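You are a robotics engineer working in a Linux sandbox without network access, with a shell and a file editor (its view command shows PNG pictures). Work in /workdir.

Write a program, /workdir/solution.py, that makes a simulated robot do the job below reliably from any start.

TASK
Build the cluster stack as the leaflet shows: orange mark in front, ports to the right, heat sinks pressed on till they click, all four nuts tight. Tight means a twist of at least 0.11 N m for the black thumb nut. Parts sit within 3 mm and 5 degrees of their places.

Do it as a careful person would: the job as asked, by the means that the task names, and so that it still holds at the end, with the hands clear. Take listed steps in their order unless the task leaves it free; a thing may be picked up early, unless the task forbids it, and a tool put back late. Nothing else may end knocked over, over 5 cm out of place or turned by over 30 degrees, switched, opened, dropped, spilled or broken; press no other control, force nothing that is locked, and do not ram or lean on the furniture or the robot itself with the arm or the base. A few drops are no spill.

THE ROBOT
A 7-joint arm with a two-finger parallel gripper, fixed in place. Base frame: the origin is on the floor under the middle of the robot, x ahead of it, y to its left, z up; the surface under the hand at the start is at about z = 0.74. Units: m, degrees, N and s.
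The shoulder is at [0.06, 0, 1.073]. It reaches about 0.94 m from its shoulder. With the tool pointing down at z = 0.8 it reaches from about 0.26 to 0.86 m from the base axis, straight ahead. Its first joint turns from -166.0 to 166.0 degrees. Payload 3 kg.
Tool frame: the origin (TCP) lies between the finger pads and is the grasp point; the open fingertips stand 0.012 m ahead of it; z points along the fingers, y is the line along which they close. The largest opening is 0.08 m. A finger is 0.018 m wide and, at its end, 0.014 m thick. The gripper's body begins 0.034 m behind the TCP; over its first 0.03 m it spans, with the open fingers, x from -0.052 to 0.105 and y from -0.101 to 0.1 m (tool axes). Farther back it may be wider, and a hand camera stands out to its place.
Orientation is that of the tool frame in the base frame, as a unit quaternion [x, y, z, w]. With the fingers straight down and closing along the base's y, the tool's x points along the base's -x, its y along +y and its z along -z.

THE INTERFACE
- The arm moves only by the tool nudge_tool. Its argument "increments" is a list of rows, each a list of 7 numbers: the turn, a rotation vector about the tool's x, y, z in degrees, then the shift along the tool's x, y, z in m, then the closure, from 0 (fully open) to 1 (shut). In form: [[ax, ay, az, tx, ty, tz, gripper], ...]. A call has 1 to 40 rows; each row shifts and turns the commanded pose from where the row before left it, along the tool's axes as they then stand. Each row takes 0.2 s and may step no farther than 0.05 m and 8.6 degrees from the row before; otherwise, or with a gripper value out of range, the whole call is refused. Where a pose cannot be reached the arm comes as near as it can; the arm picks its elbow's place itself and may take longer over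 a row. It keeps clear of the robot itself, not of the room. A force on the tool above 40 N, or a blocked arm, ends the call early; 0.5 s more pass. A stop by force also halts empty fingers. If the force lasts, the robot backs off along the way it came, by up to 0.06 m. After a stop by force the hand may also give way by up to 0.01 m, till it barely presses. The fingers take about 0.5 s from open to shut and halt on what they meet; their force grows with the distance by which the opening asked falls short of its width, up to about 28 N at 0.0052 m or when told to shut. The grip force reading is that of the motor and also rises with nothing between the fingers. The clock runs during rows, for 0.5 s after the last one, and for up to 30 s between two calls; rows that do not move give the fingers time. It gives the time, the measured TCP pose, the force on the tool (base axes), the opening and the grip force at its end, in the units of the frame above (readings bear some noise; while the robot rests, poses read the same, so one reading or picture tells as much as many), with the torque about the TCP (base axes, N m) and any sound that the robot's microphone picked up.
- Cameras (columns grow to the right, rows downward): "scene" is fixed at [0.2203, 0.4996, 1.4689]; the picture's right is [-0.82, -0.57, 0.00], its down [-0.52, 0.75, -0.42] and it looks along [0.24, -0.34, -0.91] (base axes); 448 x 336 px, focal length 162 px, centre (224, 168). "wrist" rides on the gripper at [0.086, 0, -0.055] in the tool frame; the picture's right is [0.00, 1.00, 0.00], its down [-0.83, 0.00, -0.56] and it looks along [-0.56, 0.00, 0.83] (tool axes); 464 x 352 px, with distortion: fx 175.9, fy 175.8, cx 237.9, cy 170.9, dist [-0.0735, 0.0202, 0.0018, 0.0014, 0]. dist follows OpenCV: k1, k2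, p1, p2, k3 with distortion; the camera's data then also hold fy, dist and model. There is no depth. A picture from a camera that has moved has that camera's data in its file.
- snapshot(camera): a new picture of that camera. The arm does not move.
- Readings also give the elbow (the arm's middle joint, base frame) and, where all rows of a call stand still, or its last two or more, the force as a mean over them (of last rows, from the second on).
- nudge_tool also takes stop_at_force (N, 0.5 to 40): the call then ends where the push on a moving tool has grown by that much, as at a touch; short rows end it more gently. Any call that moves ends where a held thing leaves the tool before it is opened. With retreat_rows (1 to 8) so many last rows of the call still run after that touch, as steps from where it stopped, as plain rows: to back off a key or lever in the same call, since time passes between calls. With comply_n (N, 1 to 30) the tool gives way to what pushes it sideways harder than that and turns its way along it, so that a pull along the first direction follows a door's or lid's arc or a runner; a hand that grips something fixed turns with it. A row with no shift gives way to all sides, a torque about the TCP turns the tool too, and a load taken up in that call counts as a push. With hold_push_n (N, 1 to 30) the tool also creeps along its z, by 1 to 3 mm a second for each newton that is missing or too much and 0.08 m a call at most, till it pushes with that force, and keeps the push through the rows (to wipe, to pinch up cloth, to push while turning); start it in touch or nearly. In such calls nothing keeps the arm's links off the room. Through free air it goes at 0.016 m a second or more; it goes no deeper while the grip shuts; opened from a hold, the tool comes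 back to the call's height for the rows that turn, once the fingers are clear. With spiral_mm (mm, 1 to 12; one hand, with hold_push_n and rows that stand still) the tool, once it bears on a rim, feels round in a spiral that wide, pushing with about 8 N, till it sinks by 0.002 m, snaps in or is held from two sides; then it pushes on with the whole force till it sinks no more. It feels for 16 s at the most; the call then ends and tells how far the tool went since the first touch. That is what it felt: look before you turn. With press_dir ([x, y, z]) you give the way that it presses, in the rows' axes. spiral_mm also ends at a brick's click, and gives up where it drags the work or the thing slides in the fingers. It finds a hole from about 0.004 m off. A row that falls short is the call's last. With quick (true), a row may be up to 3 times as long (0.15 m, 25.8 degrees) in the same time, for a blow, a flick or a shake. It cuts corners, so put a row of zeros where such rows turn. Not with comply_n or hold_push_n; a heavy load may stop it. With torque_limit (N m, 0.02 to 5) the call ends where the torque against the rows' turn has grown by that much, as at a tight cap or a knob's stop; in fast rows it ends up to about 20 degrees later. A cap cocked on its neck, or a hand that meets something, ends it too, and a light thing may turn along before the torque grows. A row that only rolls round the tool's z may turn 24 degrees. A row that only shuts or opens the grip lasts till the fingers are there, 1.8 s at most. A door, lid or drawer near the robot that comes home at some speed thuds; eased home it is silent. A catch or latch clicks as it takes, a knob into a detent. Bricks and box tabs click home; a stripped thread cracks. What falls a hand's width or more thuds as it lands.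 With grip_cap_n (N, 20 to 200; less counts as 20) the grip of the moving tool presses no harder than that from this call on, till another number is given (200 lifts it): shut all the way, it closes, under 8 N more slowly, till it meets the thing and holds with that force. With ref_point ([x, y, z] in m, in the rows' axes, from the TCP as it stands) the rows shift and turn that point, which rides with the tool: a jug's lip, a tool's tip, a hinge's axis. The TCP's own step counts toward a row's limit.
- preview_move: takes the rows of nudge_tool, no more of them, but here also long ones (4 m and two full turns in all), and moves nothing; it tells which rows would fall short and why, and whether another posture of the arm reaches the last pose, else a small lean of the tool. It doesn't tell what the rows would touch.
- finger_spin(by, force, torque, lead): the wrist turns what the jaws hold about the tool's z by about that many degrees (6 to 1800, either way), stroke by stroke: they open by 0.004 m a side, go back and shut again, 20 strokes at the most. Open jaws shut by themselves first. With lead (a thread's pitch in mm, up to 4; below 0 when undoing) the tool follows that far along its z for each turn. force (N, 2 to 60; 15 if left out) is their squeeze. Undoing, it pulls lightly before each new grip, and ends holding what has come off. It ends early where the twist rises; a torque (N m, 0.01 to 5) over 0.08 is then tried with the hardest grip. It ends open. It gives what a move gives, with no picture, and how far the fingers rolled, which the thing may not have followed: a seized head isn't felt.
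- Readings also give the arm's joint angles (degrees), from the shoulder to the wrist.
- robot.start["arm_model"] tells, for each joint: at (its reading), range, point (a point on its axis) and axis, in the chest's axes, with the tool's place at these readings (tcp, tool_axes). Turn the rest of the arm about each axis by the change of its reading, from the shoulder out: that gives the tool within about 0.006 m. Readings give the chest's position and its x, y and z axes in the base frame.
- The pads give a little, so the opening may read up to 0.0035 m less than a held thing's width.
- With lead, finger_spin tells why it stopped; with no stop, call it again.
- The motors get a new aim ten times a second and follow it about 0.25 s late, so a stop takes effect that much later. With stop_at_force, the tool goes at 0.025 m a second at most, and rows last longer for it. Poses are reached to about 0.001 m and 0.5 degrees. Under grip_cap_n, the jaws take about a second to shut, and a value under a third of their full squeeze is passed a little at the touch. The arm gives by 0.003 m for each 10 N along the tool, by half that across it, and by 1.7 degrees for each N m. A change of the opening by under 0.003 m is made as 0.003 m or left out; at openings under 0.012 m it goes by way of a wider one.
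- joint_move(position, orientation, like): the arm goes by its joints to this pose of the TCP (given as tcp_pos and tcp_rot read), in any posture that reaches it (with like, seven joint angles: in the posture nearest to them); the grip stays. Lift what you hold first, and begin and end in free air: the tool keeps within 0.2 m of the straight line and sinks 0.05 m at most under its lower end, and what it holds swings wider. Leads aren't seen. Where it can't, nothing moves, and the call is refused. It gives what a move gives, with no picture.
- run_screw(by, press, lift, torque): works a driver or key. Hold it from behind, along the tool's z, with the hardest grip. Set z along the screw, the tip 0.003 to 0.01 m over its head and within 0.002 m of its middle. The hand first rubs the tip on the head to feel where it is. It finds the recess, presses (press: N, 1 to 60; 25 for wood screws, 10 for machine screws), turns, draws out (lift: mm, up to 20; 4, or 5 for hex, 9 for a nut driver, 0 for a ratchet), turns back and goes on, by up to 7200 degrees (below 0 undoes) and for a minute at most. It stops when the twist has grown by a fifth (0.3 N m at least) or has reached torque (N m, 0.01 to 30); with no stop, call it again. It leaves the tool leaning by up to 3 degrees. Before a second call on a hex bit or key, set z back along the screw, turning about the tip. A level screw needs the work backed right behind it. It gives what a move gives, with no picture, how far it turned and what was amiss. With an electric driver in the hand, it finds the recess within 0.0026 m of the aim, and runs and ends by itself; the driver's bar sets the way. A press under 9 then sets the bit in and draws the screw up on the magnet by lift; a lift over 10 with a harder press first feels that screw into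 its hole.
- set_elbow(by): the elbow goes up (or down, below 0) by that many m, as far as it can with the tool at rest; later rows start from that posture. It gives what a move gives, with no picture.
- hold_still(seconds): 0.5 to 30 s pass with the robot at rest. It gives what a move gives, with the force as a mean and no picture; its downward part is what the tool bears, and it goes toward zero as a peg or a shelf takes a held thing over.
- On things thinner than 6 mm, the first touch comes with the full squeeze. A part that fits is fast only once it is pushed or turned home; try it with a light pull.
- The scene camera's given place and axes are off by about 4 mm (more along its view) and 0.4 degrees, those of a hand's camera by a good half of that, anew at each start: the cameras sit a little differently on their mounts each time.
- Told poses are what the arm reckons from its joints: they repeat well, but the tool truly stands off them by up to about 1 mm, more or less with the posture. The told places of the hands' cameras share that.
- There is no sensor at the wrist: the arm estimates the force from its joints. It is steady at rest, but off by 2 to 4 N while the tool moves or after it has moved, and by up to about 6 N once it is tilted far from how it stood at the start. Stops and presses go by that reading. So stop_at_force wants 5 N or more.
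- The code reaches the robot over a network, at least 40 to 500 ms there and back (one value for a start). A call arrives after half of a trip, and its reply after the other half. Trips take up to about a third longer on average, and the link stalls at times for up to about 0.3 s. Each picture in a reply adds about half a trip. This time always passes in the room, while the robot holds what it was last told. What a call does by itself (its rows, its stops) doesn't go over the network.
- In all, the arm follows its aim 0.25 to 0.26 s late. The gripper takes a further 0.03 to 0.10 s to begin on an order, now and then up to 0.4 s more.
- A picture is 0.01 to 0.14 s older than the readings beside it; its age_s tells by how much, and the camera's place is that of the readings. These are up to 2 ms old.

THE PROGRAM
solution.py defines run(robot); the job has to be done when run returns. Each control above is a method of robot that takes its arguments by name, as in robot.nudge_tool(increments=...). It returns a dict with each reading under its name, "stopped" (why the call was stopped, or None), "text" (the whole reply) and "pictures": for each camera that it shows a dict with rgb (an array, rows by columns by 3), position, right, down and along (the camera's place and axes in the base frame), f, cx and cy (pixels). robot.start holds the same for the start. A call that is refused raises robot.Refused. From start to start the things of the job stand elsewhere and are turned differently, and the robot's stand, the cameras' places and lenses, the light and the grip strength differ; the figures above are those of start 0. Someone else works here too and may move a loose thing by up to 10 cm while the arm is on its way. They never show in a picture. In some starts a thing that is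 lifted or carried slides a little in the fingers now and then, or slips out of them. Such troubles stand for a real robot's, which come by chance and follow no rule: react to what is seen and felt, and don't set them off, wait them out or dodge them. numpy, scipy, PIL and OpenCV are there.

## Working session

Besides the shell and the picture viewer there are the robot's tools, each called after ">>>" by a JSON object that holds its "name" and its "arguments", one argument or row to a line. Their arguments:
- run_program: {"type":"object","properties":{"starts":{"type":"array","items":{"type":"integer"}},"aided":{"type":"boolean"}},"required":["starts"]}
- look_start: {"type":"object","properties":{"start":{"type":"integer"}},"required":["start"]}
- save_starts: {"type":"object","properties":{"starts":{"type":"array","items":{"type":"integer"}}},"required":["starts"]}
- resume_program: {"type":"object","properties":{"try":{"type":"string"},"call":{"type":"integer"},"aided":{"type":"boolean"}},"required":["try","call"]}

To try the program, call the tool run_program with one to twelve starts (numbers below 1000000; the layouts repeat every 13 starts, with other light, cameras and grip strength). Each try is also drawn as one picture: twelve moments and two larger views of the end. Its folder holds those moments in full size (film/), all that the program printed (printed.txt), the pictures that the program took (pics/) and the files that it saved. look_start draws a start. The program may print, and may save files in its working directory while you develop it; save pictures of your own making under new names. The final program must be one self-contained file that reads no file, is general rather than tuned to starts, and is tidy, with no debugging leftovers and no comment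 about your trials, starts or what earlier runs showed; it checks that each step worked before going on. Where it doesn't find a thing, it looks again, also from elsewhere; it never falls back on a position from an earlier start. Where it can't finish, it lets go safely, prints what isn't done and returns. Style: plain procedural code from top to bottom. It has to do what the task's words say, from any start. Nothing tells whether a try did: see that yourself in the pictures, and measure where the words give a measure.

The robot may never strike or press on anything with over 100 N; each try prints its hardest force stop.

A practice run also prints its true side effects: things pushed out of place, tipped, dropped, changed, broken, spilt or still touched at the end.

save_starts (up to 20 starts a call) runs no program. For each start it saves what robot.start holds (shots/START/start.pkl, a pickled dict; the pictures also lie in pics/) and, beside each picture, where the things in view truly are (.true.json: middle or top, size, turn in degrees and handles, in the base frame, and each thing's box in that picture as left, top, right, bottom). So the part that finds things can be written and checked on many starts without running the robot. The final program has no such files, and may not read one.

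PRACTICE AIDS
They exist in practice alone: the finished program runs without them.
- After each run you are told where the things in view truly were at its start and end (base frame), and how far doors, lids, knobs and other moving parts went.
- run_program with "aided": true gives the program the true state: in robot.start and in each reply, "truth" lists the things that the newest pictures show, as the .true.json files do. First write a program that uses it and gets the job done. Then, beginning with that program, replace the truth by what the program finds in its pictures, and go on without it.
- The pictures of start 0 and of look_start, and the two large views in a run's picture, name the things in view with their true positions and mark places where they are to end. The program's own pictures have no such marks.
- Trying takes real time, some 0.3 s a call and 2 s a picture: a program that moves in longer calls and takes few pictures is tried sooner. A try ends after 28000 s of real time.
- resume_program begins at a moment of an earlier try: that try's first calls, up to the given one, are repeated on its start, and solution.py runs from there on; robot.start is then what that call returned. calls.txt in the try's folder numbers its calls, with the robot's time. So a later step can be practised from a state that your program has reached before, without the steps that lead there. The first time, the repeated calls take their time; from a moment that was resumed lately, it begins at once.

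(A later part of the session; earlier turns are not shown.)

```bash
cd /workdir && cat src/d_room.py src/f_plan.py
```

```text
# ---------------------------------------------------------------- keeping clear and in reach

BODY = np.array([box(-18, 18, -104, 104, -300, -33), box(-33, 33, -104, 104, -300, -57),
                 box(-54, 0, -21, 21, -300, -44), box(0, 106, -28, 28, -300, -57),
                 box(68, 106, -24, 24, -300, -36), box(-60, 60, -60, 60, -300, -110)], float)
CORNERS = grid((0, 1), (0, 1), (0, 1))


def hand_boxes(opening):
    fingers = finger_boxes(opening)
    fingers[:, 0, 2] = -36
    return np.concatenate([fingers, BODY])


def gap_to(boxes, points):
    """The least distance between points and boxes; below 0 where a point is inside."""
    beyond = np.maximum(boxes[:, 0] - points[:, None], points[:, None] - boxes[:, 1])
    deepest = np.min(np.maximum(np.maximum(beyond[..., 0], beyond[..., 1]), beyond[..., 2]), initial=99.0)
    return deepest if deepest < 0 else np.sqrt(np.min(np.maximum(beyond, 0) ** 2 @ np.ones(3), initial=1e4))


def clearance(tool, opening, points):
    """The least gap between the hand and points, as far as it is under 15."""
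    x, y, z = (local := carry(inv(tool), points)).T
    fingers = (np.abs(x) < 26) & (np.abs(y) < opening / 2 + 42) & (z < 27)
    body = (np.abs(x - 23) < 98) & (np.abs(y) < 119) & (z < -18)
    return min(gap_to(hand_boxes(opening)[:6], local[fingers]), gap_to(BODY, local[body]), 15)


def corners_of(boxes):
    return boxes[:, :1] + CORNERS * (boxes[:, 1:] - boxes[:, :1])


def over_table(tool, opening):
    """How far the hand's lowest corner is above the table."""
    return carry(tool, corners_of(hand_boxes(opening)))[..., 2].min() - S["table"]


def reach_left(tool, turn=138):
    """How much farther the wrist could go from the shoulder; -99 where the last joint runs out of turn."""
    if abs(tool_angles(tool)[0] - bearing(tool[:3, 3]) - 45) > turn:
        return -99.0
    way = tool[:3, 3] - 207 * tool[:3, 2] - SHOULDER
    along = way @ tool[:3, 2]
    return 717 - np.hypot(along, norm(way - along * tool[:3, 2]) - 88)


def in_reach(tool):
    """Whether the arm can take a pose; where the hand leans far, the arm itself is asked."""
    if lean_of(tool) < 15:
        return True
    return "short by" not in S["robot"].preview_move(increments=rows_for(line(S["aim"], tool, 80, 20)))["text"]


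def stack_things():
    base = S["base"]
    return [base, *({"kind": kind, "pose": base["pose"] @ seat} for kind, seat in S["stack"])] if base else []


def everything(but=None):
    return [thing for thing in S["loose"] + stack_things() if thing is not but]


def hull_of(things):
    return np.vstack([np.zeros((0, 3)), *(carry(thing["pose"], MODELS[thing["kind"]]["hull"]) for thing in things)])


def held_thing(tool):
    return new_thing(S["held"]["kind"], tool @ S["held"]["grip"])


def forget(things):
    S["loose"] = [thing for thing in S["loose"] if not any(thing is other for other in things)]


def room(tool, points):
    """The least gap round the hand and what it holds."""
    points = points[points[:, 2] > tool[2, 3] - 130]
    gap = min(clearance(tool, S["opening"], points), over_table(tool, S["opening"]))
    for T, boxes in held_blockers(tool):
        near = points[norm(points - T[:3, 3]) < 90]
        gap = min(gap, gap_to(boxes, carry(inv(T), near)), carry(T, corners_of(boxes))[..., 2].min() - S["table"])
    return gap


def outward(at):
    return unit(np.array([at[0] - SHOULDER[0], at[1] - SHOULDER[1], 0.0]))


def clear_height(tool, least, points):
    return next((z for z in np.arange(least, 1110, 8) if room(shifted(tool, (z - tool[2, 3]) * UP), points) > 10), 1e4)


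def crossing(corners, least, points):
    """Poses along the corners, each raised till it is clear, with ramps before and behind."""
    across = [corners[0], *(T for a, b in zip(corners, corners[1:]) for T in line(a, b, 13, 4))]
    heights = np.array([clear_height(T, least, points) for T in across])
    heights[[0, -1]] = np.maximum(heights[[0, -1]], (corners[0][2, 3], corners[-1][2, 3]))
    apart = np.abs(np.subtract.outer(range(len(across)), range(len(across))))
    heights = np.max(heights - 15 * np.maximum(apart - 2, 0), axis=1)
    return [shifted(T, (z - T[2, 3]) * UP) for T, z in zip(across, heights)]


def go(goal):
    """Rises as far as it must, crosses over and comes straight down to the goal. A held part is carried low."""
    points, start = hull_of(everything()), S["aim"]
    least = max(start[2, 3], goal[2, 3])
    if S["held"]:
        least = start[2, 3] + S["table"] + 34 - hull_of([held_thing(start)])[:, 2].min()
    across, reach = None, -60
    for back in (0, 80, 200):
        inner = [shifted(T, -back * outward(T[:3, 3])) for T in (start, goal)] if back else []
        way = crossing([start, *inner, goal], least, points)
        if (left := min(reach_left(T, 180) for T in way)) > reach + 1:
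            across, reach = way, left
        if reach > -1:
            break
    need(across, "there is no clear way")
    path = [*line(start, across[0], 25), *across[::2], across[-1], *line(across[-1], goal, 25)]
    if not follow(path):
        need(not S["reply"]["stopped"] and norm((goal - S["tool"])[:3, 3]) < 40, "the arm was stopped on its way")


def viewpoint(target, radius, turn, height):
    """A clear pose, about height above the target and turned by turn, from which the camera sees round it."""
    things, out = everything(), outward(target)
    points, sights = hull_of(things), ring(*target, radius, 12)[:, :3]
    blockers = blockers_of([thing for thing in things if 50 < norm(thing["pose"][:2, 3] - target[:2]) < 200])
    choices = sorted(grid((0, 20, 40, 65, 100), (0, 30, 60, 100, 150), (0, 14, 28), (0, 35)), key=lambda c: c.sum())
    for share in (0.8, 0.4):
        for rise, back, lean, beyond in choices:
            T = tool_pose(target + (height + rise) * UP - back * out, bearing(target) + turn, lean * np.cross(out, UP))
            T = T @ pose((-beyond, 0, 0))
            view = dict(S["view"], tool=T, told=T @ S["mount"], held=held_blockers(T), opening=S["opening"])
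            if reach_left(T) > 6 and in_sight(view, sights, blockers).mean() > share and room(T, points) > 14:
                return T
    return None


def look_round(target, radius, height, turns=(-65, 20, 105)):
    """Pictures of a place from several sides, beginning on the side that the hand is nearest to."""
    now = tool_angles(S["aim"])[0] - bearing(S["aim"][:3, 3])
    views = []
    for turn in turns if abs(turns[0] - now) < abs(turns[-1] - now) else turns[::-1]:
        T = viewpoint(target, radius, turn, height)
        if T is not None:
            go(T)
            if abs(S["reply"]["joint angles"][2]) > 25:
                note(S["robot"].set_elbow(by=0.3))
            views.append(look())
    need(views, "there is no place to look from")
    return views


# ---------------------------------------------------------------- planning grasps

def about_z(yaws):
    return [pose(yaw=yaw) for yaw in yaws]


# Ways to grip a part: the point that comes between the pads, how far ahead of the TCP it may lie, the turns of the
# hand, the part's width there, and what that way costs.
PORTS, ALL_ROUND = (37.5, 0, PCB + 9), about_z(range(0, 360, 10))
END_ON = [pose(turn=(90, 0, 0)), pose(turn=(-90, 0, 0))]
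BOARD_GRIPS = [(PORTS, (7.5, 9, 11), about_z((90, 270)), 21, 0), (PORTS, (7.5, 9, 11), about_z((0, 180)), 30, 3),
               *(((x, 0, 0.8), (7, 10), about_z((0, 180)), 58, 8) for x in (-35, -10, 15, 35)),
               *(((x, y, 0.8), (4, 8), END_ON, PCB, 12) for x, y in (*RODS, (-42, 0)))]
COVER_GRIPS = [*(((x, 0, 2), (6.5, 9, 10.9), about_z((0, 180)), 58, abs(x) / 8) for x in range(-42, 43, 14)),
               *(((x, y, 2), (4, 8), END_ON, COVER, 9) for x, y in grid((-39, -20, 0, 20, 39), (-22, 0, 22)))]
GRIPS = {"green": BOARD_GRIPS, "blue": BOARD_GRIPS, "cover": COVER_GRIPS,
         "sink": [((0, 0, 10), (7, 9, 11, 13), about_z((0, 90, 180, 270)), 27, 0), ((0, 0, 7.5), (8, 13), END_ON, 15, 9)],
         "spacer": [((0, 0, 17.5), (7.5,), ALL_ROUND, 12, 0), ((0, 0, 13), (8, 11), ALL_ROUND, 12, 2),
                    ((0, 0, 11), (8, 11), END_ON, 22, 9)],
         "nut": [((0, 0, 7), (8, 10.5, 12.5), ALL_ROUND, 18, 0), ((0, 0, 5.5), (8, 11), END_ON, 11, 9)]}
LOOKS_ALIKE = {"green": about_z([0]), "blue": about_z([0]), "cover": about_z((0, 180)),
               "sink": about_z((0, 90, 180, 270)), "spacer": ALL_ROUND, "nut": ALL_ROUND}
LET_GO_ABOVE = {"green": (0, 2, 4), "blue": (0, 2, 4), "cover": (0, 3), "sink": (2, 3, 4, 5, 6, 7),
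                "spacer": (5, 8, 11), "nut": [0]}


def lay_down(kind, grip, width):
    """The tool's pose that has a held part on the table at the origin, as near to upright as the hand allows."""
    heading, lean = tool_angles(inv(grip))
    for amount in [*np.arange(min(norm(lean), 62), 0, -3), 0]:
        tool = tool_pose((0, 0, 0), heading, amount * unit(lean))
        points = carry(tool @ grip, MODELS[kind]["hull"])
        tool = shifted(tool, [*-points[:, :2].mean(0), S["table"] - points[:, 2].min()])
        lack = 0.5 - over_table(tool, width + 9)
        if lack < 1.5:
            break
    return shifted(tool, max(lack, 0) * UP)


def grasp_choices(kind, T):
    """All ways to grip a part from above, each with its cost. A way that leaves it more nearly upright costs less."""
    rolls = (0, -7, 7, -13, 13) if kind in FLAT else [0]
    skews = (0, -12, 12, -22, 22, -33, 33) if kind == "sink" or (kind in SMALL and tilt_of(T) > 30) else [0]
    pitches = [pose(turn=(0, pitch, 0)) for pitch in range(-175, 181, 5)]
    for point, leads, turns, width, cost in GRIPS[kind]:
        at, toppled = pose(point), {}
        for (number, turn), pitch in itertools.product(enumerate(turns), range(len(pitches))):
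            hand = at @ turn @ FINGERS_DOWN @ pitches[pitch]
            lean, slant, way = lean_of(T @ hand), lean_of(hand), (point, width, pitch, number * (kind in FLAT))
            if lean > 58:
                continue
            if way not in toppled:
                grip = inv(hand @ pose((0, 0, -leads[0])))
                toppled[way] = tilt_of(lay_down(kind, grip, width) @ grip) if slant > 20 else 0
            for lead, roll, skew, spare in itertools.product(leads, rolls, skews, (9, 5)):
                yield {"part": T, "hand": T @ hand, "lead": lead, "roll": roll, "skew": skew, "spare": spare,
                       "width": width, "way": (*way, lead, roll),
                       "cost": cost + (lead - leads[0]) / 2 + (9 - spare) * 1.5 + toppled[way] / 3 + lean / 20
                       + (min(slant, 24) + 2 * abs(roll) + abs(skew)) / 8}


def make_grasp(choice):
    """Adds the tool's pose, the fingers' opening, and the part's pose in the hand once the fingers have shut."""
    hand, width, roll, skew = (choice[key] for key in ("hand", "width", "roll", "skew"))
    thin = width > 50
    back = pose((0, 0, thin * width / 2 * abs(np.sin(np.radians(roll))) - choice["lead"]))
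    rolled = hand @ pose(turn=(roll, 0, 0))
    tool = nudged(rolled, np.array([0, 0, 0, 0, 0, skew])) @ back
    spread = width / np.cos(np.radians(skew)) + 18 * abs(np.tan(np.radians(skew))) + 0.15 * abs(roll)
    opening = min(spread + choice["spare"], 80)
    rise = max(0, 0.5 - over_table(tool, opening))
    x, _, z = carry(inv(shifted(tool, rise * UP)), hand[:3, 3])
    return dict(choice, tool=shifted(tool, rise * UP), opening=opening, cost=choice["cost"] + rise / 4,
                grip=inv(shifted((rolled if thin else hand) @ back, rise * UP)) @ choice["part"],
                on_pads=abs(x) < 7 and z <= max(choice["lead"], 11) + 0.01)


def wrist_cost(tool):
    return abs(tool_angles(tool)[0] - bearing(tool[:3, 3]) - 25) / 90 + max(0, 20 - reach_left(tool)) / 5


def approach_gap(tool, opening, points):
    return min(clearance(tool @ pose((0, 0, -back)), opening, points) for back in (0, 10, 20, 32))


def placement(kind, grip, width, seat, near=None):
    """The tool's pose from which a held part is best let go onto its seat, or None. Near is a pose to keep to."""
    if lean_of(grip) > (4 if kind == "nut" else 18) or (kind == "nut" and abs(grip[0, 3]) > 1.5):
        return None
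    points, best, most = hull_of(everything()), None, -99
    points = points[norm(points - S["base"]["pose"][:3, 3]) < 330]
    for turn, rise in itertools.product(LOOKS_ALIKE[kind], LET_GO_ABOVE[kind]):
        tool = shifted(S["base"]["pose"] @ seat @ turn @ inv(grip), rise * UP)
        worth = -wrist_cost(tool) - rise - (0 if near is None else 4 * (norm(turn_of(inv(near) @ tool)) > 5))
        if reach_left(tool) > 3 and worth + 10 > most:
            gap = clearance(tool, width + 6, points)
            worth += 2 * min(gap, 2 if kind == "sink" else 5)
            if gap > 0.7 and worth > most:
                best, most = tool, worth
    return best


def plan_grasp(thing, seat=None):
    """The best clear grasp; if it can, one from which the part can go straight onto its seat."""
    kind, T = thing["kind"], thing["pose"]
    sides = [T, turned_about_middle(kind, T, (180, 0, 0))] if kind in EITHER_WAY_UP and tilt_of(T) > 30 else [T]
    points = hull_of(everything(but=thing))
    points, own = points[norm(points - T[:3, 3]) < 330], hull_of([thing])
    choices = sorted((choice for side in sides for choice in grasp_choices(kind, side)), key=lambda one: one["cost"])
    best, least, fits = None, np.inf, {}
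    for grasp in map(make_grasp, choices[:30000]):
        if grasp["cost"] > least + 2:
            break
        tool, opening = grasp["tool"], grasp["opening"]
        cost = grasp["cost"] + wrist_cost(tool)
        if cost > least or not grasp["on_pads"] or reach_left(tool) < 2 or clearance(tool, opening, own) < 1:
            continue
        gap = approach_gap(tool, opening, points)
        if gap < 1.2:
            continue
        if seat is not None and grasp["way"] not in fits:
            fits[grasp["way"]] = placement(kind, grasp["grip"], grasp["width"], seat) is not None
        cost += 2 * max(0, 5 - gap) + 7 * (not fits.get(grasp["way"], True))
        if cost < least - 0.05 and in_reach(tool):
            best, least = dict(grasp, gap=gap), cost
    return best


def openness(thing, way, others):
    """How much room a part gains if it is shifted that way."""
    shape = hull_of([thing]) + UP
    gaps = [min(others.query(shape + share * way)[0].min(), 25) / share for share in (0.1, 0.25, 0.5, 1)]
    return sum(gaps) + 20 * on_desk(middle_of(thing) + way, -20)


def drag_choices(thing, others):
    """Ways to shift a part, each with a spot for the fingertips and how low they may go. They press on its top;
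    a plate that leans on something is rather pushed along from its end."""
    shape, (x, y, z), low = hull_of([thing]), thing["pose"][:3, 2], S["table"] + 1
    best = max(ring(0, 0, 0, 44, 24)[:, :3], key=lambda way: openness(thing, way, others))
    aims = [middle_of(thing), middle_of(thing) + 0.4 * best] if thing["kind"] in FLAT else [middle_of(thing)]
    if thing["kind"] in FLAT and abs(z) < 0.75:
        face = unit(np.array([x, y, 0]) * z)
        ways = sorted(np.cross(UP, [face, -face]), key=lambda way: -openness(thing, 80 * way, others))
        for way, rise, out in itertools.product(ways, (7, 21), (0, 6)):
            level = shape[np.abs(shape[:, 2] - shape[:, 2].min() - rise) < 6].mean(0)
            spot = level + out * face + way * (((shape - level) @ way).min() - 19)
            yield 100 * way, spot, spot[2]
        aims = [shape[shape[:, 2] > shape[:, 2].max() - 5].mean(0)]
    for aim in aims:
        yield best, np.array([*aim[:2], shape[np.argsort(norm(shape[:, :2] - aim[:2]))[:24], 2].max()]), low


def plan_drag(thing):
    """A way that leads a part into the open, the tool's pose to begin with, and how low the fingertips may go."""
    points = hull_of(everything(but=thing))
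    choices = list(drag_choices(thing, cKDTree(points)))
    points = points[norm(points - middle_of(thing)) < 330]
    for (way, spot, low), lean in itertools.product(choices, (0, 15, 30)):
        tools = [tool_pose(spot, yaw, axis) @ pose((0, 0, -12))
                 for yaw in range(0, 360, 15) for axis in ring(0, 0, 0, lean, 8 if lean else 1)[:, :3]]
        for tool in sorted((T for T in tools if reach_left(T) > 8), key=wrist_cost):
            if all(approach_gap(shifted(tool, t * way), 0, points) > 1 for t in np.linspace(0, 1, 5)) and in_reach(tool):
                return way, tool, low
    raise Mishap("the hand can't get at it")


def on_desk(at, margin):
    """Whether a place lies within reach, and among the things that were seen standing on the desk."""
    among = S["desk"] is None or cv2.pointPolygonTest(S["desk"], (float(at[0]), float(at[1])), True) > margin
    return among and norm(at[:2] - SHOULDER[:2]) < 950


def plan_set_down(avoid):
    """The tool's pose that lays the held part down on a free spot within easy reach."""
    held, here = S["held"], S["tool"][:3, 3]
    level = lay_down(held["kind"], held["grip"], held["width"])
    points, size = np.vstack([hull_of(everything()), avoid]), norm(MODELS[held["kind"]]["hull"][:, :2]).max()
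    size += 0.6 * tilt_of(level @ held["grip"])
    spots = grid(np.arange(-300, 900, 15), np.arange(-800, 800, 15), [0])
    spots = spots[[abs(norm(spot[:2] - SHOULDER[:2]) - 570) < 170 and on_desk(spot, 5) for spot in spots]]
    free = cKDTree(points[:, :2]).query(spots[:, :2])[0] - size
    covered = cKDTree(S["covered"]).query_ball_point(spots[:, :2], size + 8, return_length=True) * 8 / (size + 8) ** 2
    cost = (norm(spots[:, :2] - here[:2]) / 60 + np.maximum(0, 40 - free) / 3 + 12 * covered + 50 * (free < 6)
            + np.maximum(0, 200 - norm(spots[:, :2] - S["base"]["pose"][:2, 3])) / 12)
    for spot in spots[np.argsort(cost)][:80]:
        tools = [tool for tool in (pose(spot) @ turn @ level for turn in ALL_ROUND[::2]) if reach_left(tool) > 10]
        for tool in sorted(tools, key=lambda tool: wrist_cost(tool) + max(0, 60 - reach_left(tool)) / 20):
            landing = gap_to(MODELS[held["kind"]]["boxes"], carry(inv(tool @ held["grip"]), points))
            if landing > 6 and approach_gap(tool, held["width"] + 9, points) > 8 and in_reach(tool):
                return tool
    raise Mishap("there is no free spot on the desk")
```

```bash
cd /workdir && cat src/e_find.py src/e_stray.py
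```

```text
# ---------------------------------------------------------------- finding things by their colours

def ramp(value, low, high):
    return np.clip((value - low) / (high - low), 0, 1)


def white_balance(views):
    """The white body of the hand fills the foot of each picture."""
    white = np.median(np.vstack([view["rgb"][-35:-5].reshape(-1, 3) for view in views]), 0)
    S["gain"] = np.float32(np.clip(white.mean() / white, 0.85, 1.18))


def colours(view):
    """For each pixel, how well it goes with each of the named colours; last, whether the hand leaves it free."""
    if "colours" not in view:
        rgb = view["rgb"] * S["gain"]
        light = rgb.mean(-1)
        brown = light[np.abs((rgb[..., 0] - rgb[..., 2]) / (3 * light + 30) - 0.145) < 0.05]
        rgb *= np.clip(88 / np.percentile(np.append(brown, np.full(2000, 88)), 35), 0.7, 1.4)
        (r, g, b), light = np.moveaxis(rgb, -1, 0), rgb.mean(-1)
        warm, leafy = (r - b) / (3 * light + 30), (g - (r + b) / 2) / (3 * light + 30)
        green, blue = ramp(leafy, 0.04, 0.11) * ramp(g - r, 0, 15), ramp(-warm, 0.07, 0.13) * ramp(b - g, 10, 25)
        plain = ramp(warm, 0.09, 0.04) * (1 - green) * (1 - blue)
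        white = plain * ramp(light, 115, 165)
        black = np.maximum(ramp(light, 60, 38) * ramp(r - b, 24, 12), plain * ramp(light, 85, 55))
        orange = np.max([ramp(warm, 0.18, 0.25) * ramp(r, 140, 190), ramp(r - g, 48, 72) * ramp(r, 110, 150),
                         ramp(light, 170, 195) * ramp(r - b, 40, 65) * ramp(r + b - 2 * g, -18, -4)], 0)
        round_about = cv2.medianBlur(np.uint8(np.clip(light, 1, 255)), 101)
        shiny = plain * ramp(light / round_about, 1.15, 1.5)
        spot = cv2.getStructuringElement(cv2.MORPH_ELLIPSE, (9, 9))
        dots = plain * ramp(light / (cv2.morphologyEx(light, cv2.MORPH_OPEN, spot) + 10), 1.15, 1.6)
        dotted = cv2.morphologyEx(cv2.morphologyEx(dots, cv2.MORPH_CLOSE, spot), cv2.MORPH_OPEN, spot)
        pale = ramp(warm, 0.06, 0.11) * ramp(warm, 0.33, 0.27) * ramp(light / round_about, 1.1, 1.35)
        wood = ramp(warm, 0.04, 0.08) * ramp(warm, 0.3, 0.24) * ramp(leafy, -0.05, -0.03) * ramp(light, 185, 160)
        free = np.ones(light.shape, np.float32)
        for T, boxes in in_the_way(view):
            for corners in boxes:
                cv2.fillConvexPoly(free, cv2.convexHull(np.int32(project(view, carry(T, skin([corners], 15))))), 0)
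        free[[0, -1]] = free[:, [0, -1]] = 0
        layers = np.dstack([plain, black, white, shiny, dotted, orange, green, blue, pale, wood, free])
        view["colours"] = np.uint8(255 * layers * free[..., None])
    return view["colours"]


def colours_at(view, points):
    return sample(colours(view), project(view, points)) / np.float32(255)


def worth(view, points):
    """A view counts for more where it is near and looks steeply down."""
    way = eye(view)[:3, 3] - points
    return (100 * np.maximum(way[..., 2], 0) / np.sum(way * way, -1)) ** 2


def plan_view(views, middle, half, height, cell):
    """The colours on a level square as all views show them together, and the places of its cells."""
    steps = np.arange(-half, half + cell, cell)
    points = grid(middle[0] + steps, middle[1] + steps, [S["table"] + height])
    total = np.zeros((len(points), WOOD + 2), np.float32)
    for view, first in itertools.product(views, range(0, len(points), 20000)):
        some = points[first:first + 20000]
        ahead = (some - eye(view)[:3, 3]) @ eye(view)[:3, 2] > 20
        total[first:first + 20000] += colours_at(view, some) * (worth(view, some) * ahead)[:, None]
    total = total.reshape(len(steps), len(steps), -1)
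    return total[..., :-1] / (total[..., -1:] + 1e-3), points.reshape(len(steps), len(steps), 3)


def scan(views, stencil, middle, half, height, cell, yaws, count):
    """The level poses at which a stencil matches the plan view best, each with its score."""
    stencil = stencil[stencil[:, 2] < 30]
    size = int(norm(stencil[:, :2]).max() / cell) + 1
    plan, points = plan_view(views, middle, half + size * cell, height, cell)
    points = points[size:-size, size:-size]
    best, turned, found = np.zeros(points.shape[:2]), np.zeros(points.shape[:2]), []
    for yaw in yaws:
        cells, score = np.rint(carry(pose(yaw=yaw), stencil[:, :3])[:, :2] / cell).astype(int) + size, 0
        for colour in np.unique(stencil[:, 3]):
            kernel = np.zeros((2 * size + 1, 2 * size + 1), np.float32)
            np.add.at(kernel, tuple(cells[stencil[:, 3] == colour].T), stencil[stencil[:, 3] == colour, 4])
            score = score + cv2.filter2D(plan[..., int(colour)], -1, kernel)[size:-size, size:-size]
        turned[score > best], best = yaw, np.maximum(best, score)
    while len(found) < count and best.max() > 0.15:
        i, j = np.unravel_index(best.argmax(), best.shape)
        found.append((pose([*points[i, j, :2], S["table"]], turned[i, j]), best[i, j]))
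        best[norm(points - points[i, j]) < 0.8 * size * cell] = 0
    return found


def fit_colours(views, kind, T, free, blockers=(), rounds=8, tries=120):
    """Searches round T for the pose that shows the stencil best. Returns it and a score of up to 1."""
    stencil, free = MODELS[kind]["stencil"], np.array(free, float)
    points, colour, weight = stencil[:, :3], stencil[:, 3].astype(int), stencil[:, 4]
    seen = [worth(view, carry(T, points)) * in_sight(view, carry(T, points), blockers) for view in views]
    chosen = np.argsort([-share @ np.abs(weight) for share in seen])[:5]
    total = sum(seen[k] for k in chosen)
    weight = weight * (total > 0)
    weight /= np.maximum(0.7, np.where(weight > 0, weight[weight > 0].sum(), -weight[weight < 0].sum()))
    dice, mean, spread = np.random.default_rng(0), np.zeros(6), free
    for _ in range(rounds):
        steps = np.vstack([mean, mean + spread * dice.standard_normal((tries, 6))])
        turns = Rotation.from_rotvec(steps[:, 3:], degrees=True).as_matrix() @ T[:3, :3]
        moved = points @ turns.transpose(0, 2, 1) + (T[:3, 3] + steps[:, :3])[:, None]
        scores = sum(colours_at(views[k], moved)[:, np.arange(len(points)), colour]
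                     @ (weight * seen[k] / (total + 1e-9)) for k in chosen)
        elite = steps[np.argsort(-scores)[:tries // 8]]
        mean, spread = elite.mean(0), 0.7 * elite.std(0) + 0.3 * spread
    return nudged(T, mean), float(scores.max())


BOARDS, FLAT, SMALL = ("green", "blue"), ("green", "blue", "cover"), ("sink", "nut", "spacer")
# For each kind: how many there are, the height and cell of its plan view, the turns to try, the least score.
SOUGHT = {"leaflet": (1, 10, 5, range(0, 360, 4), 0.4), "tray": (1, 15, 5, range(0, 90, 5), 0.52),
          "base": (1, 12, 3, range(0, 360, 10), 0.4), "rest": (1, 6, 3, range(0, 180, 3), 0.35),
          "green": (1, 14, 3, range(0, 360, 20), 0.4), "blue": (1, 14, 3, range(0, 360, 20), 0.4),
          "cover": (1, 16, 3, range(0, 180, 10), 0.55), "sink": (2, SINK, 2, range(0, 90, 15), 0.4),
          "nut": (4, NUT, 2, [0], 0.4), "spacer": (8, SPACER, 2, [0], 0.4)}


def blockers_of(things, spare=0.0):
    return [(thing["pose"], MODELS[thing["kind"]]["boxes"] + [[-spare], [spare]]) for thing in things]


def best_views(views, at, count=4):
    return sorted(views, key=lambda view: -worth(view, at) * in_sight(view, [at])[0])[:count]


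def fit_flat_part(views, kind, T, blockers):
    """Boards and the cover may lie aslant on other things. Returns the pose, colour score and edge support."""
    starts = [T @ pose((0, 0, 12), yaw) for yaw in range(0, 180 if kind == "cover" else 360, 45)]
    rough = sorted((fit_colours(views, kind, start, [8, 8, 8, 14, 14, 16], blockers, 6) for start in starts),
                   key=lambda fit: -fit[1])
    fits, near = [], best_views(views, T[:3, 3])
    for T, _ in rough[:3]:
        T, score = fit_colours(views, kind, T, [3, 3, 4, 7, 7, 5], blockers, 10)
        T, support = fit_edges(near, MODELS[kind], T, [4, 4, 4, 6, 6, 4], blockers, (5, 4, 3, 2, 1.5))
        fits.append((T, score, support))
    return max(fits, key=lambda fit: fit[1] + fit[2])


def fit_small_part(views, kind, T, blockers, free=(2, 2, 0, 0, 0, 6)):
    """The pins of a heat sink look alike, so it is also tried turned and a pin aside."""
    if kind != "sink":
        return fit_edges(views, MODELS[kind], T, [3, 3, 0, 0, 0, 0], blockers, (3, 2, 1.5))
    T = max((fit_edges(views, MODELS[kind], T @ pose(yaw=yaw), free, blockers, (2, 1.5, 1.5))
             for yaw in (0, -12, 12, -25, 25, 45)), key=lambda fit: fit[1])[0]
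    T = max((T @ pose(4.86 * step) for step in grid((-1, 0, 1), (-1, 0, 1), [0])),
            key=lambda T: fit_edges(views, MODELS[kind], T, free, blockers, [1.5])[1]
            + colour_score(views, kind, T, blockers))
    return fit_edges(views, MODELS[kind], T, free, blockers, (1.5, 1.5))


def colour_score(views, kind, T, blockers):
    return fit_colours(views, kind, T, np.zeros(6), blockers, 1, 8)[1]


def is_taken(at, others):
    """Whether this place lies behind the leaflet or inside one of the other things."""
    for thing in others:
        local = carry(inv(thing["pose"]), [at])
        if thing["kind"] == "leaflet" and local[0, 1] > 0 and abs(local[0, 0]) < 215 + local[0, 1]:
            return True
        least = {"tray": -99, "base": 6}.get(thing["kind"], 3)
        if gap_to(MODELS[thing["kind"]]["boxes"], local) < least:
            return True
    return False


def faces(leaflet, at):
    x, y, _ = carry(inv(leaflet), at)
    return abs(x) < 230 and -420 < y < -60


def wood_round(views, at, radius=32):
    points = ring(*at[:2], S["table"], radius, 24)[:, :3]
    total = sum(colours_at(view, points) * worth(view, points)[:, None] for view in views)
    return total[:, WOOD].sum() / (total[:, -1].sum() + 1e-6)


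def detect(views, kind, middle, half, others):
    """The things of a kind that the views show within a square, the clearest first."""
    count, height, cell, yaws, least = SOUGHT[kind]
    found = []
    for T, _ in scan(views, MODELS[kind]["stencil"], middle, half, height, cell, yaws, 2 * count + 4):
        at = T[:3, 3] + 8 * UP
        if is_taken(at, [thing for thing in others + found if kind in SMALL or thing["kind"] == "leaflet"]):
            continue
        if kind == "leaflet" and not faces(T, middle):
            continue
        near = blockers_of([thing for thing in others if norm(thing["pose"][:3, 3] - at) < 260], 1.5)
        if kind in FLAT:
            T, score, support = fit_flat_part(views, kind, T, near)
        else:
            T, score = fit_colours(views, kind, T, [cell, cell, 0, 0, 0, yaws[1] if yaws[-1] else 0], near)
            support = 0.0
        if score < least:
            continue
        if kind in SMALL:
            T, support = fit_small_part(best_views(views, at), kind, T, near)
            if support < 0.55 or score + 2 * support < 1.85 or wood_round(views, at) < 0.2:
                continue
            if is_taken(T[:3, 3] + 8 * UP, others + found):
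                continue
        found.append(new_thing(kind, T, score + support))
        if count == 1 and score > 0.75:
            break
    return sorted(found, key=lambda thing: -thing["score"])


# ---------------------------------------------------------------- finding parts that have fallen
# A way to lie is: the colour that shows, the part's turn, the corners of what has that colour, and a model to fit.

def slab(length, width, low, high):
    return grid((-length / 2, length / 2), (-width / 2, width / 2), (low, high))


def roller(radius, height):
    return np.vstack([ring(0, 0, z, radius, 16)[:, :3] for z in (0, height)])


def upright(kind, colour, corners):
    return colour, np.eye(4), corners, MODELS[kind]


def toppled_sink(turn, corners, edges):
    """Corners and edges are given as they then lie, round the part's origin."""
    back, edges = pose(turn=-np.array(turn)), np.vstack(edges)
    edges[:, :9] = carry(back, edges[:, :9].reshape(-1, 3, 3)).reshape(-1, 9)
    return SHINY, pose(turn=turn), carry(back, corners), dict(MODELS["sink"], edges=edges)


def sink_on_its_pins():
    return toppled_sink((180, 0, 0), slab(24, 24, 0, 0), [rim(0, 0, 0, 24.2, 24.2, 1, 2.5, colour=LIGHT)])


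def sink_on_its_side():
    """It shows a comb, with its teeth toward y."""
    teeth, top = 4.86 * (np.arange(6) - 2.5), 13.5
    edges = [*(edge(grid([x + 1.47 * side], (7, 9, 11, 13), [top]), (side, 0, 0), LIGHT, weight=0.5)
               for x in teeth for side in (-1, 1)),
             edge(grid(teeth, [SINK], [top]), (0, 1, 0), LIGHT),
             edge(grid(teeth[1:] - 2.43, [5.5], [top]), (0, 1, 0), LIGHT),
             edge(grid(np.arange(-12, 13, 2.4), [1.7], [top]), (0, -1, 0), LIGHT)]
    return toppled_sink((-90, 0, 0), slab(27, 13.3, top, top) + (0, 8.3, 0), edges)


def on_its_side(kind, colour, radius, length, flank):
    """A round part lies along x."""
    arcs = np.vstack([ring(0, 0, z, radius, 24)[7:18] for z in (0, length)])
    model = dict(MODELS[kind], edges=arcs, posts=[(0, 0, radius, 1, length - 1, flank)])
    return colour, pose(turn=(0, 90, 0)), roller(radius, length), model


WAYS_TO_LIE = {"green": [upright("green", GREEN, slab(92, 58, 0, PCB))],
               "blue": [upright("blue", BLUE, slab(92, 58, 0, PCB))],
               "cover": [upright("cover", ORANGE, slab(92, 58, 0, COVER))],
               "sink": [upright("sink", DOTTED, slab(27, 27, SINK, SINK)), sink_on_its_pins(), sink_on_its_side()],
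               "spacer": [upright("spacer", SHINY, roller(6, SPACER)), on_its_side("spacer", SHINY, 6, SPACER, (0, 0, 0))],
               "nut": [upright("nut", BLACK, roller(9, NUT)), on_its_side("nut", BLACK, 9, NUT, DARK)]}
HEIGHTS = {"green": PCB, "blue": PCB, "cover": COVER, "sink": SINK, "spacer": SPACER, "nut": NUT}
EITHER_WAY_UP = ("cover", "spacer", "nut")
COMPASS = ring(0, 0, 0, 1, 16)[:, :2]


def silhouette(view, colour, others):
    """The view with two layers: one colour, and how far it is to the hand or to a known thing."""
    points, depth = hull_of(others), np.full(view["rgb"].shape[:2], 1e4, np.float32)
    pixels = project(view, points)
    inside = in_picture(view, pixels, 0)
    np.minimum.at(depth, tuple(np.int32(pixels[inside] + 0.5).T[::-1]), norm(points[inside] - eye(view)[:3, 3]))
    depth = cv2.erode(depth, np.ones((5, 5))) * (colours(view)[..., -1] > 0)
    return dict(view, layers=np.dstack([colours(view)[..., colour] / np.float32(255), depth]))


def outline_scores(view, corners, band):
    """For each set of corners: how much more of the colour lies in a band inside their outline than outside."""
    outermost = np.argmax(project(view, corners) @ COMPASS.T, 1)
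    starts = np.take_along_axis(corners, outermost[..., None], 1)[:, :, None]
    points = starts + np.array([0.15, 0.38, 0.62, 0.85])[:, None] * (np.roll(starts, -1, 1) - starts)
    spots = project(view, points)
    along = spots[:, :, 3:] - spots[:, :, :1]
    normal = band * unit(along)[..., ::-1] * (1, -1)
    inner = (spots + project(view, corners.mean(1))[:, None, None]) / 2
    seen = sample(view["layers"], np.stack([inner, spots - normal, spots + normal, spots + 2.7 * normal]))
    weight = norm(along) * (seen[..., 1].min(0) > norm(points - eye(view)[:3, 3]) - 8)
    contrast = np.tensordot([0.3, 0.7, -0.6, -0.4], seen[..., 0], 1)
    return np.sum(weight * contrast, (1, 2)) / np.maximum(weight.sum((1, 2)), 2.8 * norm(along).sum((1, 2)) + 1e-6)


def search_outline(views, corners, T, free, bands, tries):
    centre = pose(corners.mean(0))
    corners, T = corners - corners.mean(0), T @ centre
    dice, mean, spread = np.random.default_rng(0), np.zeros(6), np.array(free, float)
    for band in bands:
        steps = np.vstack([mean, mean + spread * dice.standard_normal((tries, 6))])
        turns = Rotation.from_rotvec(steps[:, 3:], degrees=True).as_matrix() @ T[:3, :3]
        moved = corners @ turns.transpose(0, 2, 1) + (T[:3, 3] + steps[:, :3])[:, None]
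        sunk = np.maximum(S["table"] - moved[..., 2].min(1), 0)
        steps[:, 2], moved = steps[:, 2] + sunk, moved + sunk[:, None, None] * UP
        scores = np.mean([outline_scores(view, moved, band) for view in views], 0)
        elite = steps[np.argsort(-scores)[:tries // 8]]
        mean, spread = elite.mean(0), 0.6 * elite.std(0) + 0.4 * spread
    return nudged(T, mean) @ inv(centre), float(scores.max())


def size_of(corners):
    return norm(corners - corners.mean(0)).max()


def fit_outline(views, corners, at, turns, tip):
    """The poses near a place, and within about tip of one of the turns, whose outlines show best, with scores."""
    size, starts = size_of(corners), [pose(at) @ turn @ pose(-corners.mean(0)) for turn in turns]
    wide = max(1.3, size / 11)
    fits = [search_outline(views, corners, T, [size / 4] * 3 + [tip, tip, 16], [wide] * 7, 48) for T in starts]
    fits = [search_outline(views, corners, T, [size / 10] * 3 + [tip / 2, tip / 2, 8], np.geomspace(wide, 1.3, 14), 64)
            for T, _ in sorted(fits, key=lambda fit: -fit[1])[:len(turns) // 6 + 1]]
    return sorted(fits, key=lambda fit: -fit[1])


def turned_about_middle(kind, T, turn):
    middle = pose(HEIGHTS[kind] / 2 * UP)
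    return T @ middle @ pose(turn=turn) @ inv(middle)


def fit_flat_stray(views, kind, colour, at, blockers):
    """The pose of a board or the cover, and how sure it is."""
    tips = [(0, 0, 0), *(60 * ring(0, 0, 0, 1, 4)[:, :3])]
    turns = [pose(yaw=yaw) @ pose(turn=tip) for tip in tips for yaw in range(0, 180, 30)]
    return max((choose_face(views, kind, colour, T, score, blockers)
                for T, score in fit_outline(views, WAYS_TO_LIE[kind][0][2], at, turns, 16)), key=lambda fit: fit[1])


def pattern_score(views, kind, colour, T, blockers):
    """How well the chips and ports stand out from a board's colour, in the views that face its top."""
    stencil = MODELS[kind]["stencil"][MODELS[kind]["stencil"][:, 2] > 1]
    points, bare, scores = carry(T, stencil[:, :3] * (1, 1, 0) + PCB * UP), stencil[:, 4] > 0, [0.0]
    for view in views:
        seen = in_sight(view, points, blockers)
        if unit(eye(view)[:3, 3] - T[:3, 3]) @ T[:3, 2] > 0.3 and min(seen[bare].mean(), seen[~bare].mean()) > 0.4:
            shown = colours_at(view, points)[:, colour]
            scores.append(shown[seen & bare].mean() - shown[seen & ~bare].mean())
    return max(scores)


def choose_face(views, kind, colour, T, score, blockers):
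    """An outline leaves open which face is up."""
    T = turned_about_middle(kind, T, (180, 0, 0)) if T[2, 2] < 0 else T
    if kind in BOARDS:
        sides = [turned_about_middle(kind, T, turn) for turn in ((0, 0, 0), (0, 0, 180), (180, 0, 0), (0, 180, 0))]
        patterns = [pattern_score(views, kind, colour, side, blockers) for side in sides]
        S["dbg"].append(np.round([tilt_of(T), score, *patterns], 2))
        if max(patterns) < 0.22:  # On its face, a board stands highest at the end that has the ports.
            return max(sides[2:], key=lambda side: side[2, 0]), score
        T, score = sides[np.argmax(patterns)], score + max(patterns) / 5
    fitted, support = fit_edges(views, MODELS[kind], T, [2, 2, 2, 4, 4, 4], blockers)
    S["dbg"].append(round(support, 2))
    return (fitted, score + support) if support > 0.62 else (T, score)


def fit_small_stray(views, kind, colour, at, blockers):
    """The pose of a small part, however it lies, and how sure it is."""
    best, most = np.eye(4), 0.0
    for tip, (_, turn, corners, model) in itertools.product((0, 14), [w for w in WAYS_TO_LIE[kind] if w[0] == colour]):
        T, score = fit_outline(views, corners, at, [pose(yaw=yaw) @ turn for yaw in range(0, 180, 36)], tip)[0]
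        if score < 0.2:
            continue
        free, about = [2, 2, 2, tip / 3, tip / 3, 5], carry(T, corners.mean(0))
        if colour == DOTTED:
            T, support = fit_small_part(views, kind, T, blockers, free)
        else:
            starts = [T, pose(about, 180) @ pose(-about) @ T] if kind == "sink" else [T]
            T, support = max((fit_edges(views, model, start, free, blockers) for start in starts), key=lambda f: f[1])
        S.setdefault("dbg", []).append((tip, round(tilt_of(T)), round(score, 2), round(support, 2)))
        if support > 0.62 and score + support - tip / 150 > most:
            best, most = T, score + support - tip / 150
    return best, most


def rests_on(thing, others):
    """Whether a part lies on the table or on one of the other things."""
    shape = hull_of([thing])
    gap = min((gap_to(boxes, carry(inv(T), shape - 2 * UP)) for T, boxes in blockers_of(others)), default=99)
    return abs(shape[:, 2].min() - S["table"]) < 3.5 or (gap < 5 and shape[:, 2].min() > S["table"])


def spots_of(views, kind, middle, half, heights):
    """Places, the likeliest first, where a patch of a part's size has one of its colours."""
    spots = []
    for colour, size in {way[0]: size_of(way[2]) for way in WAYS_TO_LIE[kind][::-1]}.items():
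        stencil = np.vstack([paint(ring(0, 0, 0, size * share, 16), colour, weight)
                             for share, weight in ((0.15, 0.5), (0.35, 0.5), (1.2, -1))])
        spots += [(score + 0.2 * (colour == DOTTED), T[:3, 3] + height * UP, colour, size) for height in heights
                  for T, score in scan(views, stencil, middle, half, height, 4 if kind in FLAT else 2, [0], 24)]
    return [spot[1:] for spot in sorted(spots, key=lambda spot: -spot[0])]


def detect_strays(views, kind, middle, half, heights, others):
    """Parts of a kind within a square, however they lie and at any of these heights; the clearest first."""
    blockers, tried, found = blockers_of(others), [], []
    bearers = cKDTree(hull_of([thing for thing in others if thing["kind"] != "leaflet"]))
    for at, colour, size in spots_of(views, kind, middle, half, heights):
        if len(tried) == (3 if kind in FLAT else 8) or any(norm(at - old) < size and colour == was for old, was in tried):
            continue
        if at[2] > S["table"] + 32 and bearers.query(at)[0] > size + 12:
            continue
        points = at + 5 * grid((-1, 1), (-1, 1), (0, 1))
        near = best_views([view for view in views if in_sight(view, points, blockers).mean() > 0.6], at)
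        if len(near) < 2 or is_taken(at, [one for one in others + found if kind in SMALL or one["kind"] == "leaflet"]):
            continue
        tried.append((at, colour))
        S["dbg"] = []
        near = [silhouette(view, colour, others) for view in near]
        fit = (fit_flat_stray if kind in FLAT else fit_small_stray)(near, kind, colour, at, blockers)
        thing = new_thing(kind, *fit, stray=True)
        thing["dbg"] = S.get("dbg"), at.round()
        S.setdefault("tried", []).append(thing)
        if thing["score"] < 0.5 or (kind in SMALL and is_taken(middle_of(thing), others + found)):
            continue
        if thing["score"] > 1.6:
            return [thing]
        if kind in FLAT or rests_on(thing, others):
            found.append(thing)
    return sorted(found, key=lambda thing: -thing["score"])
```

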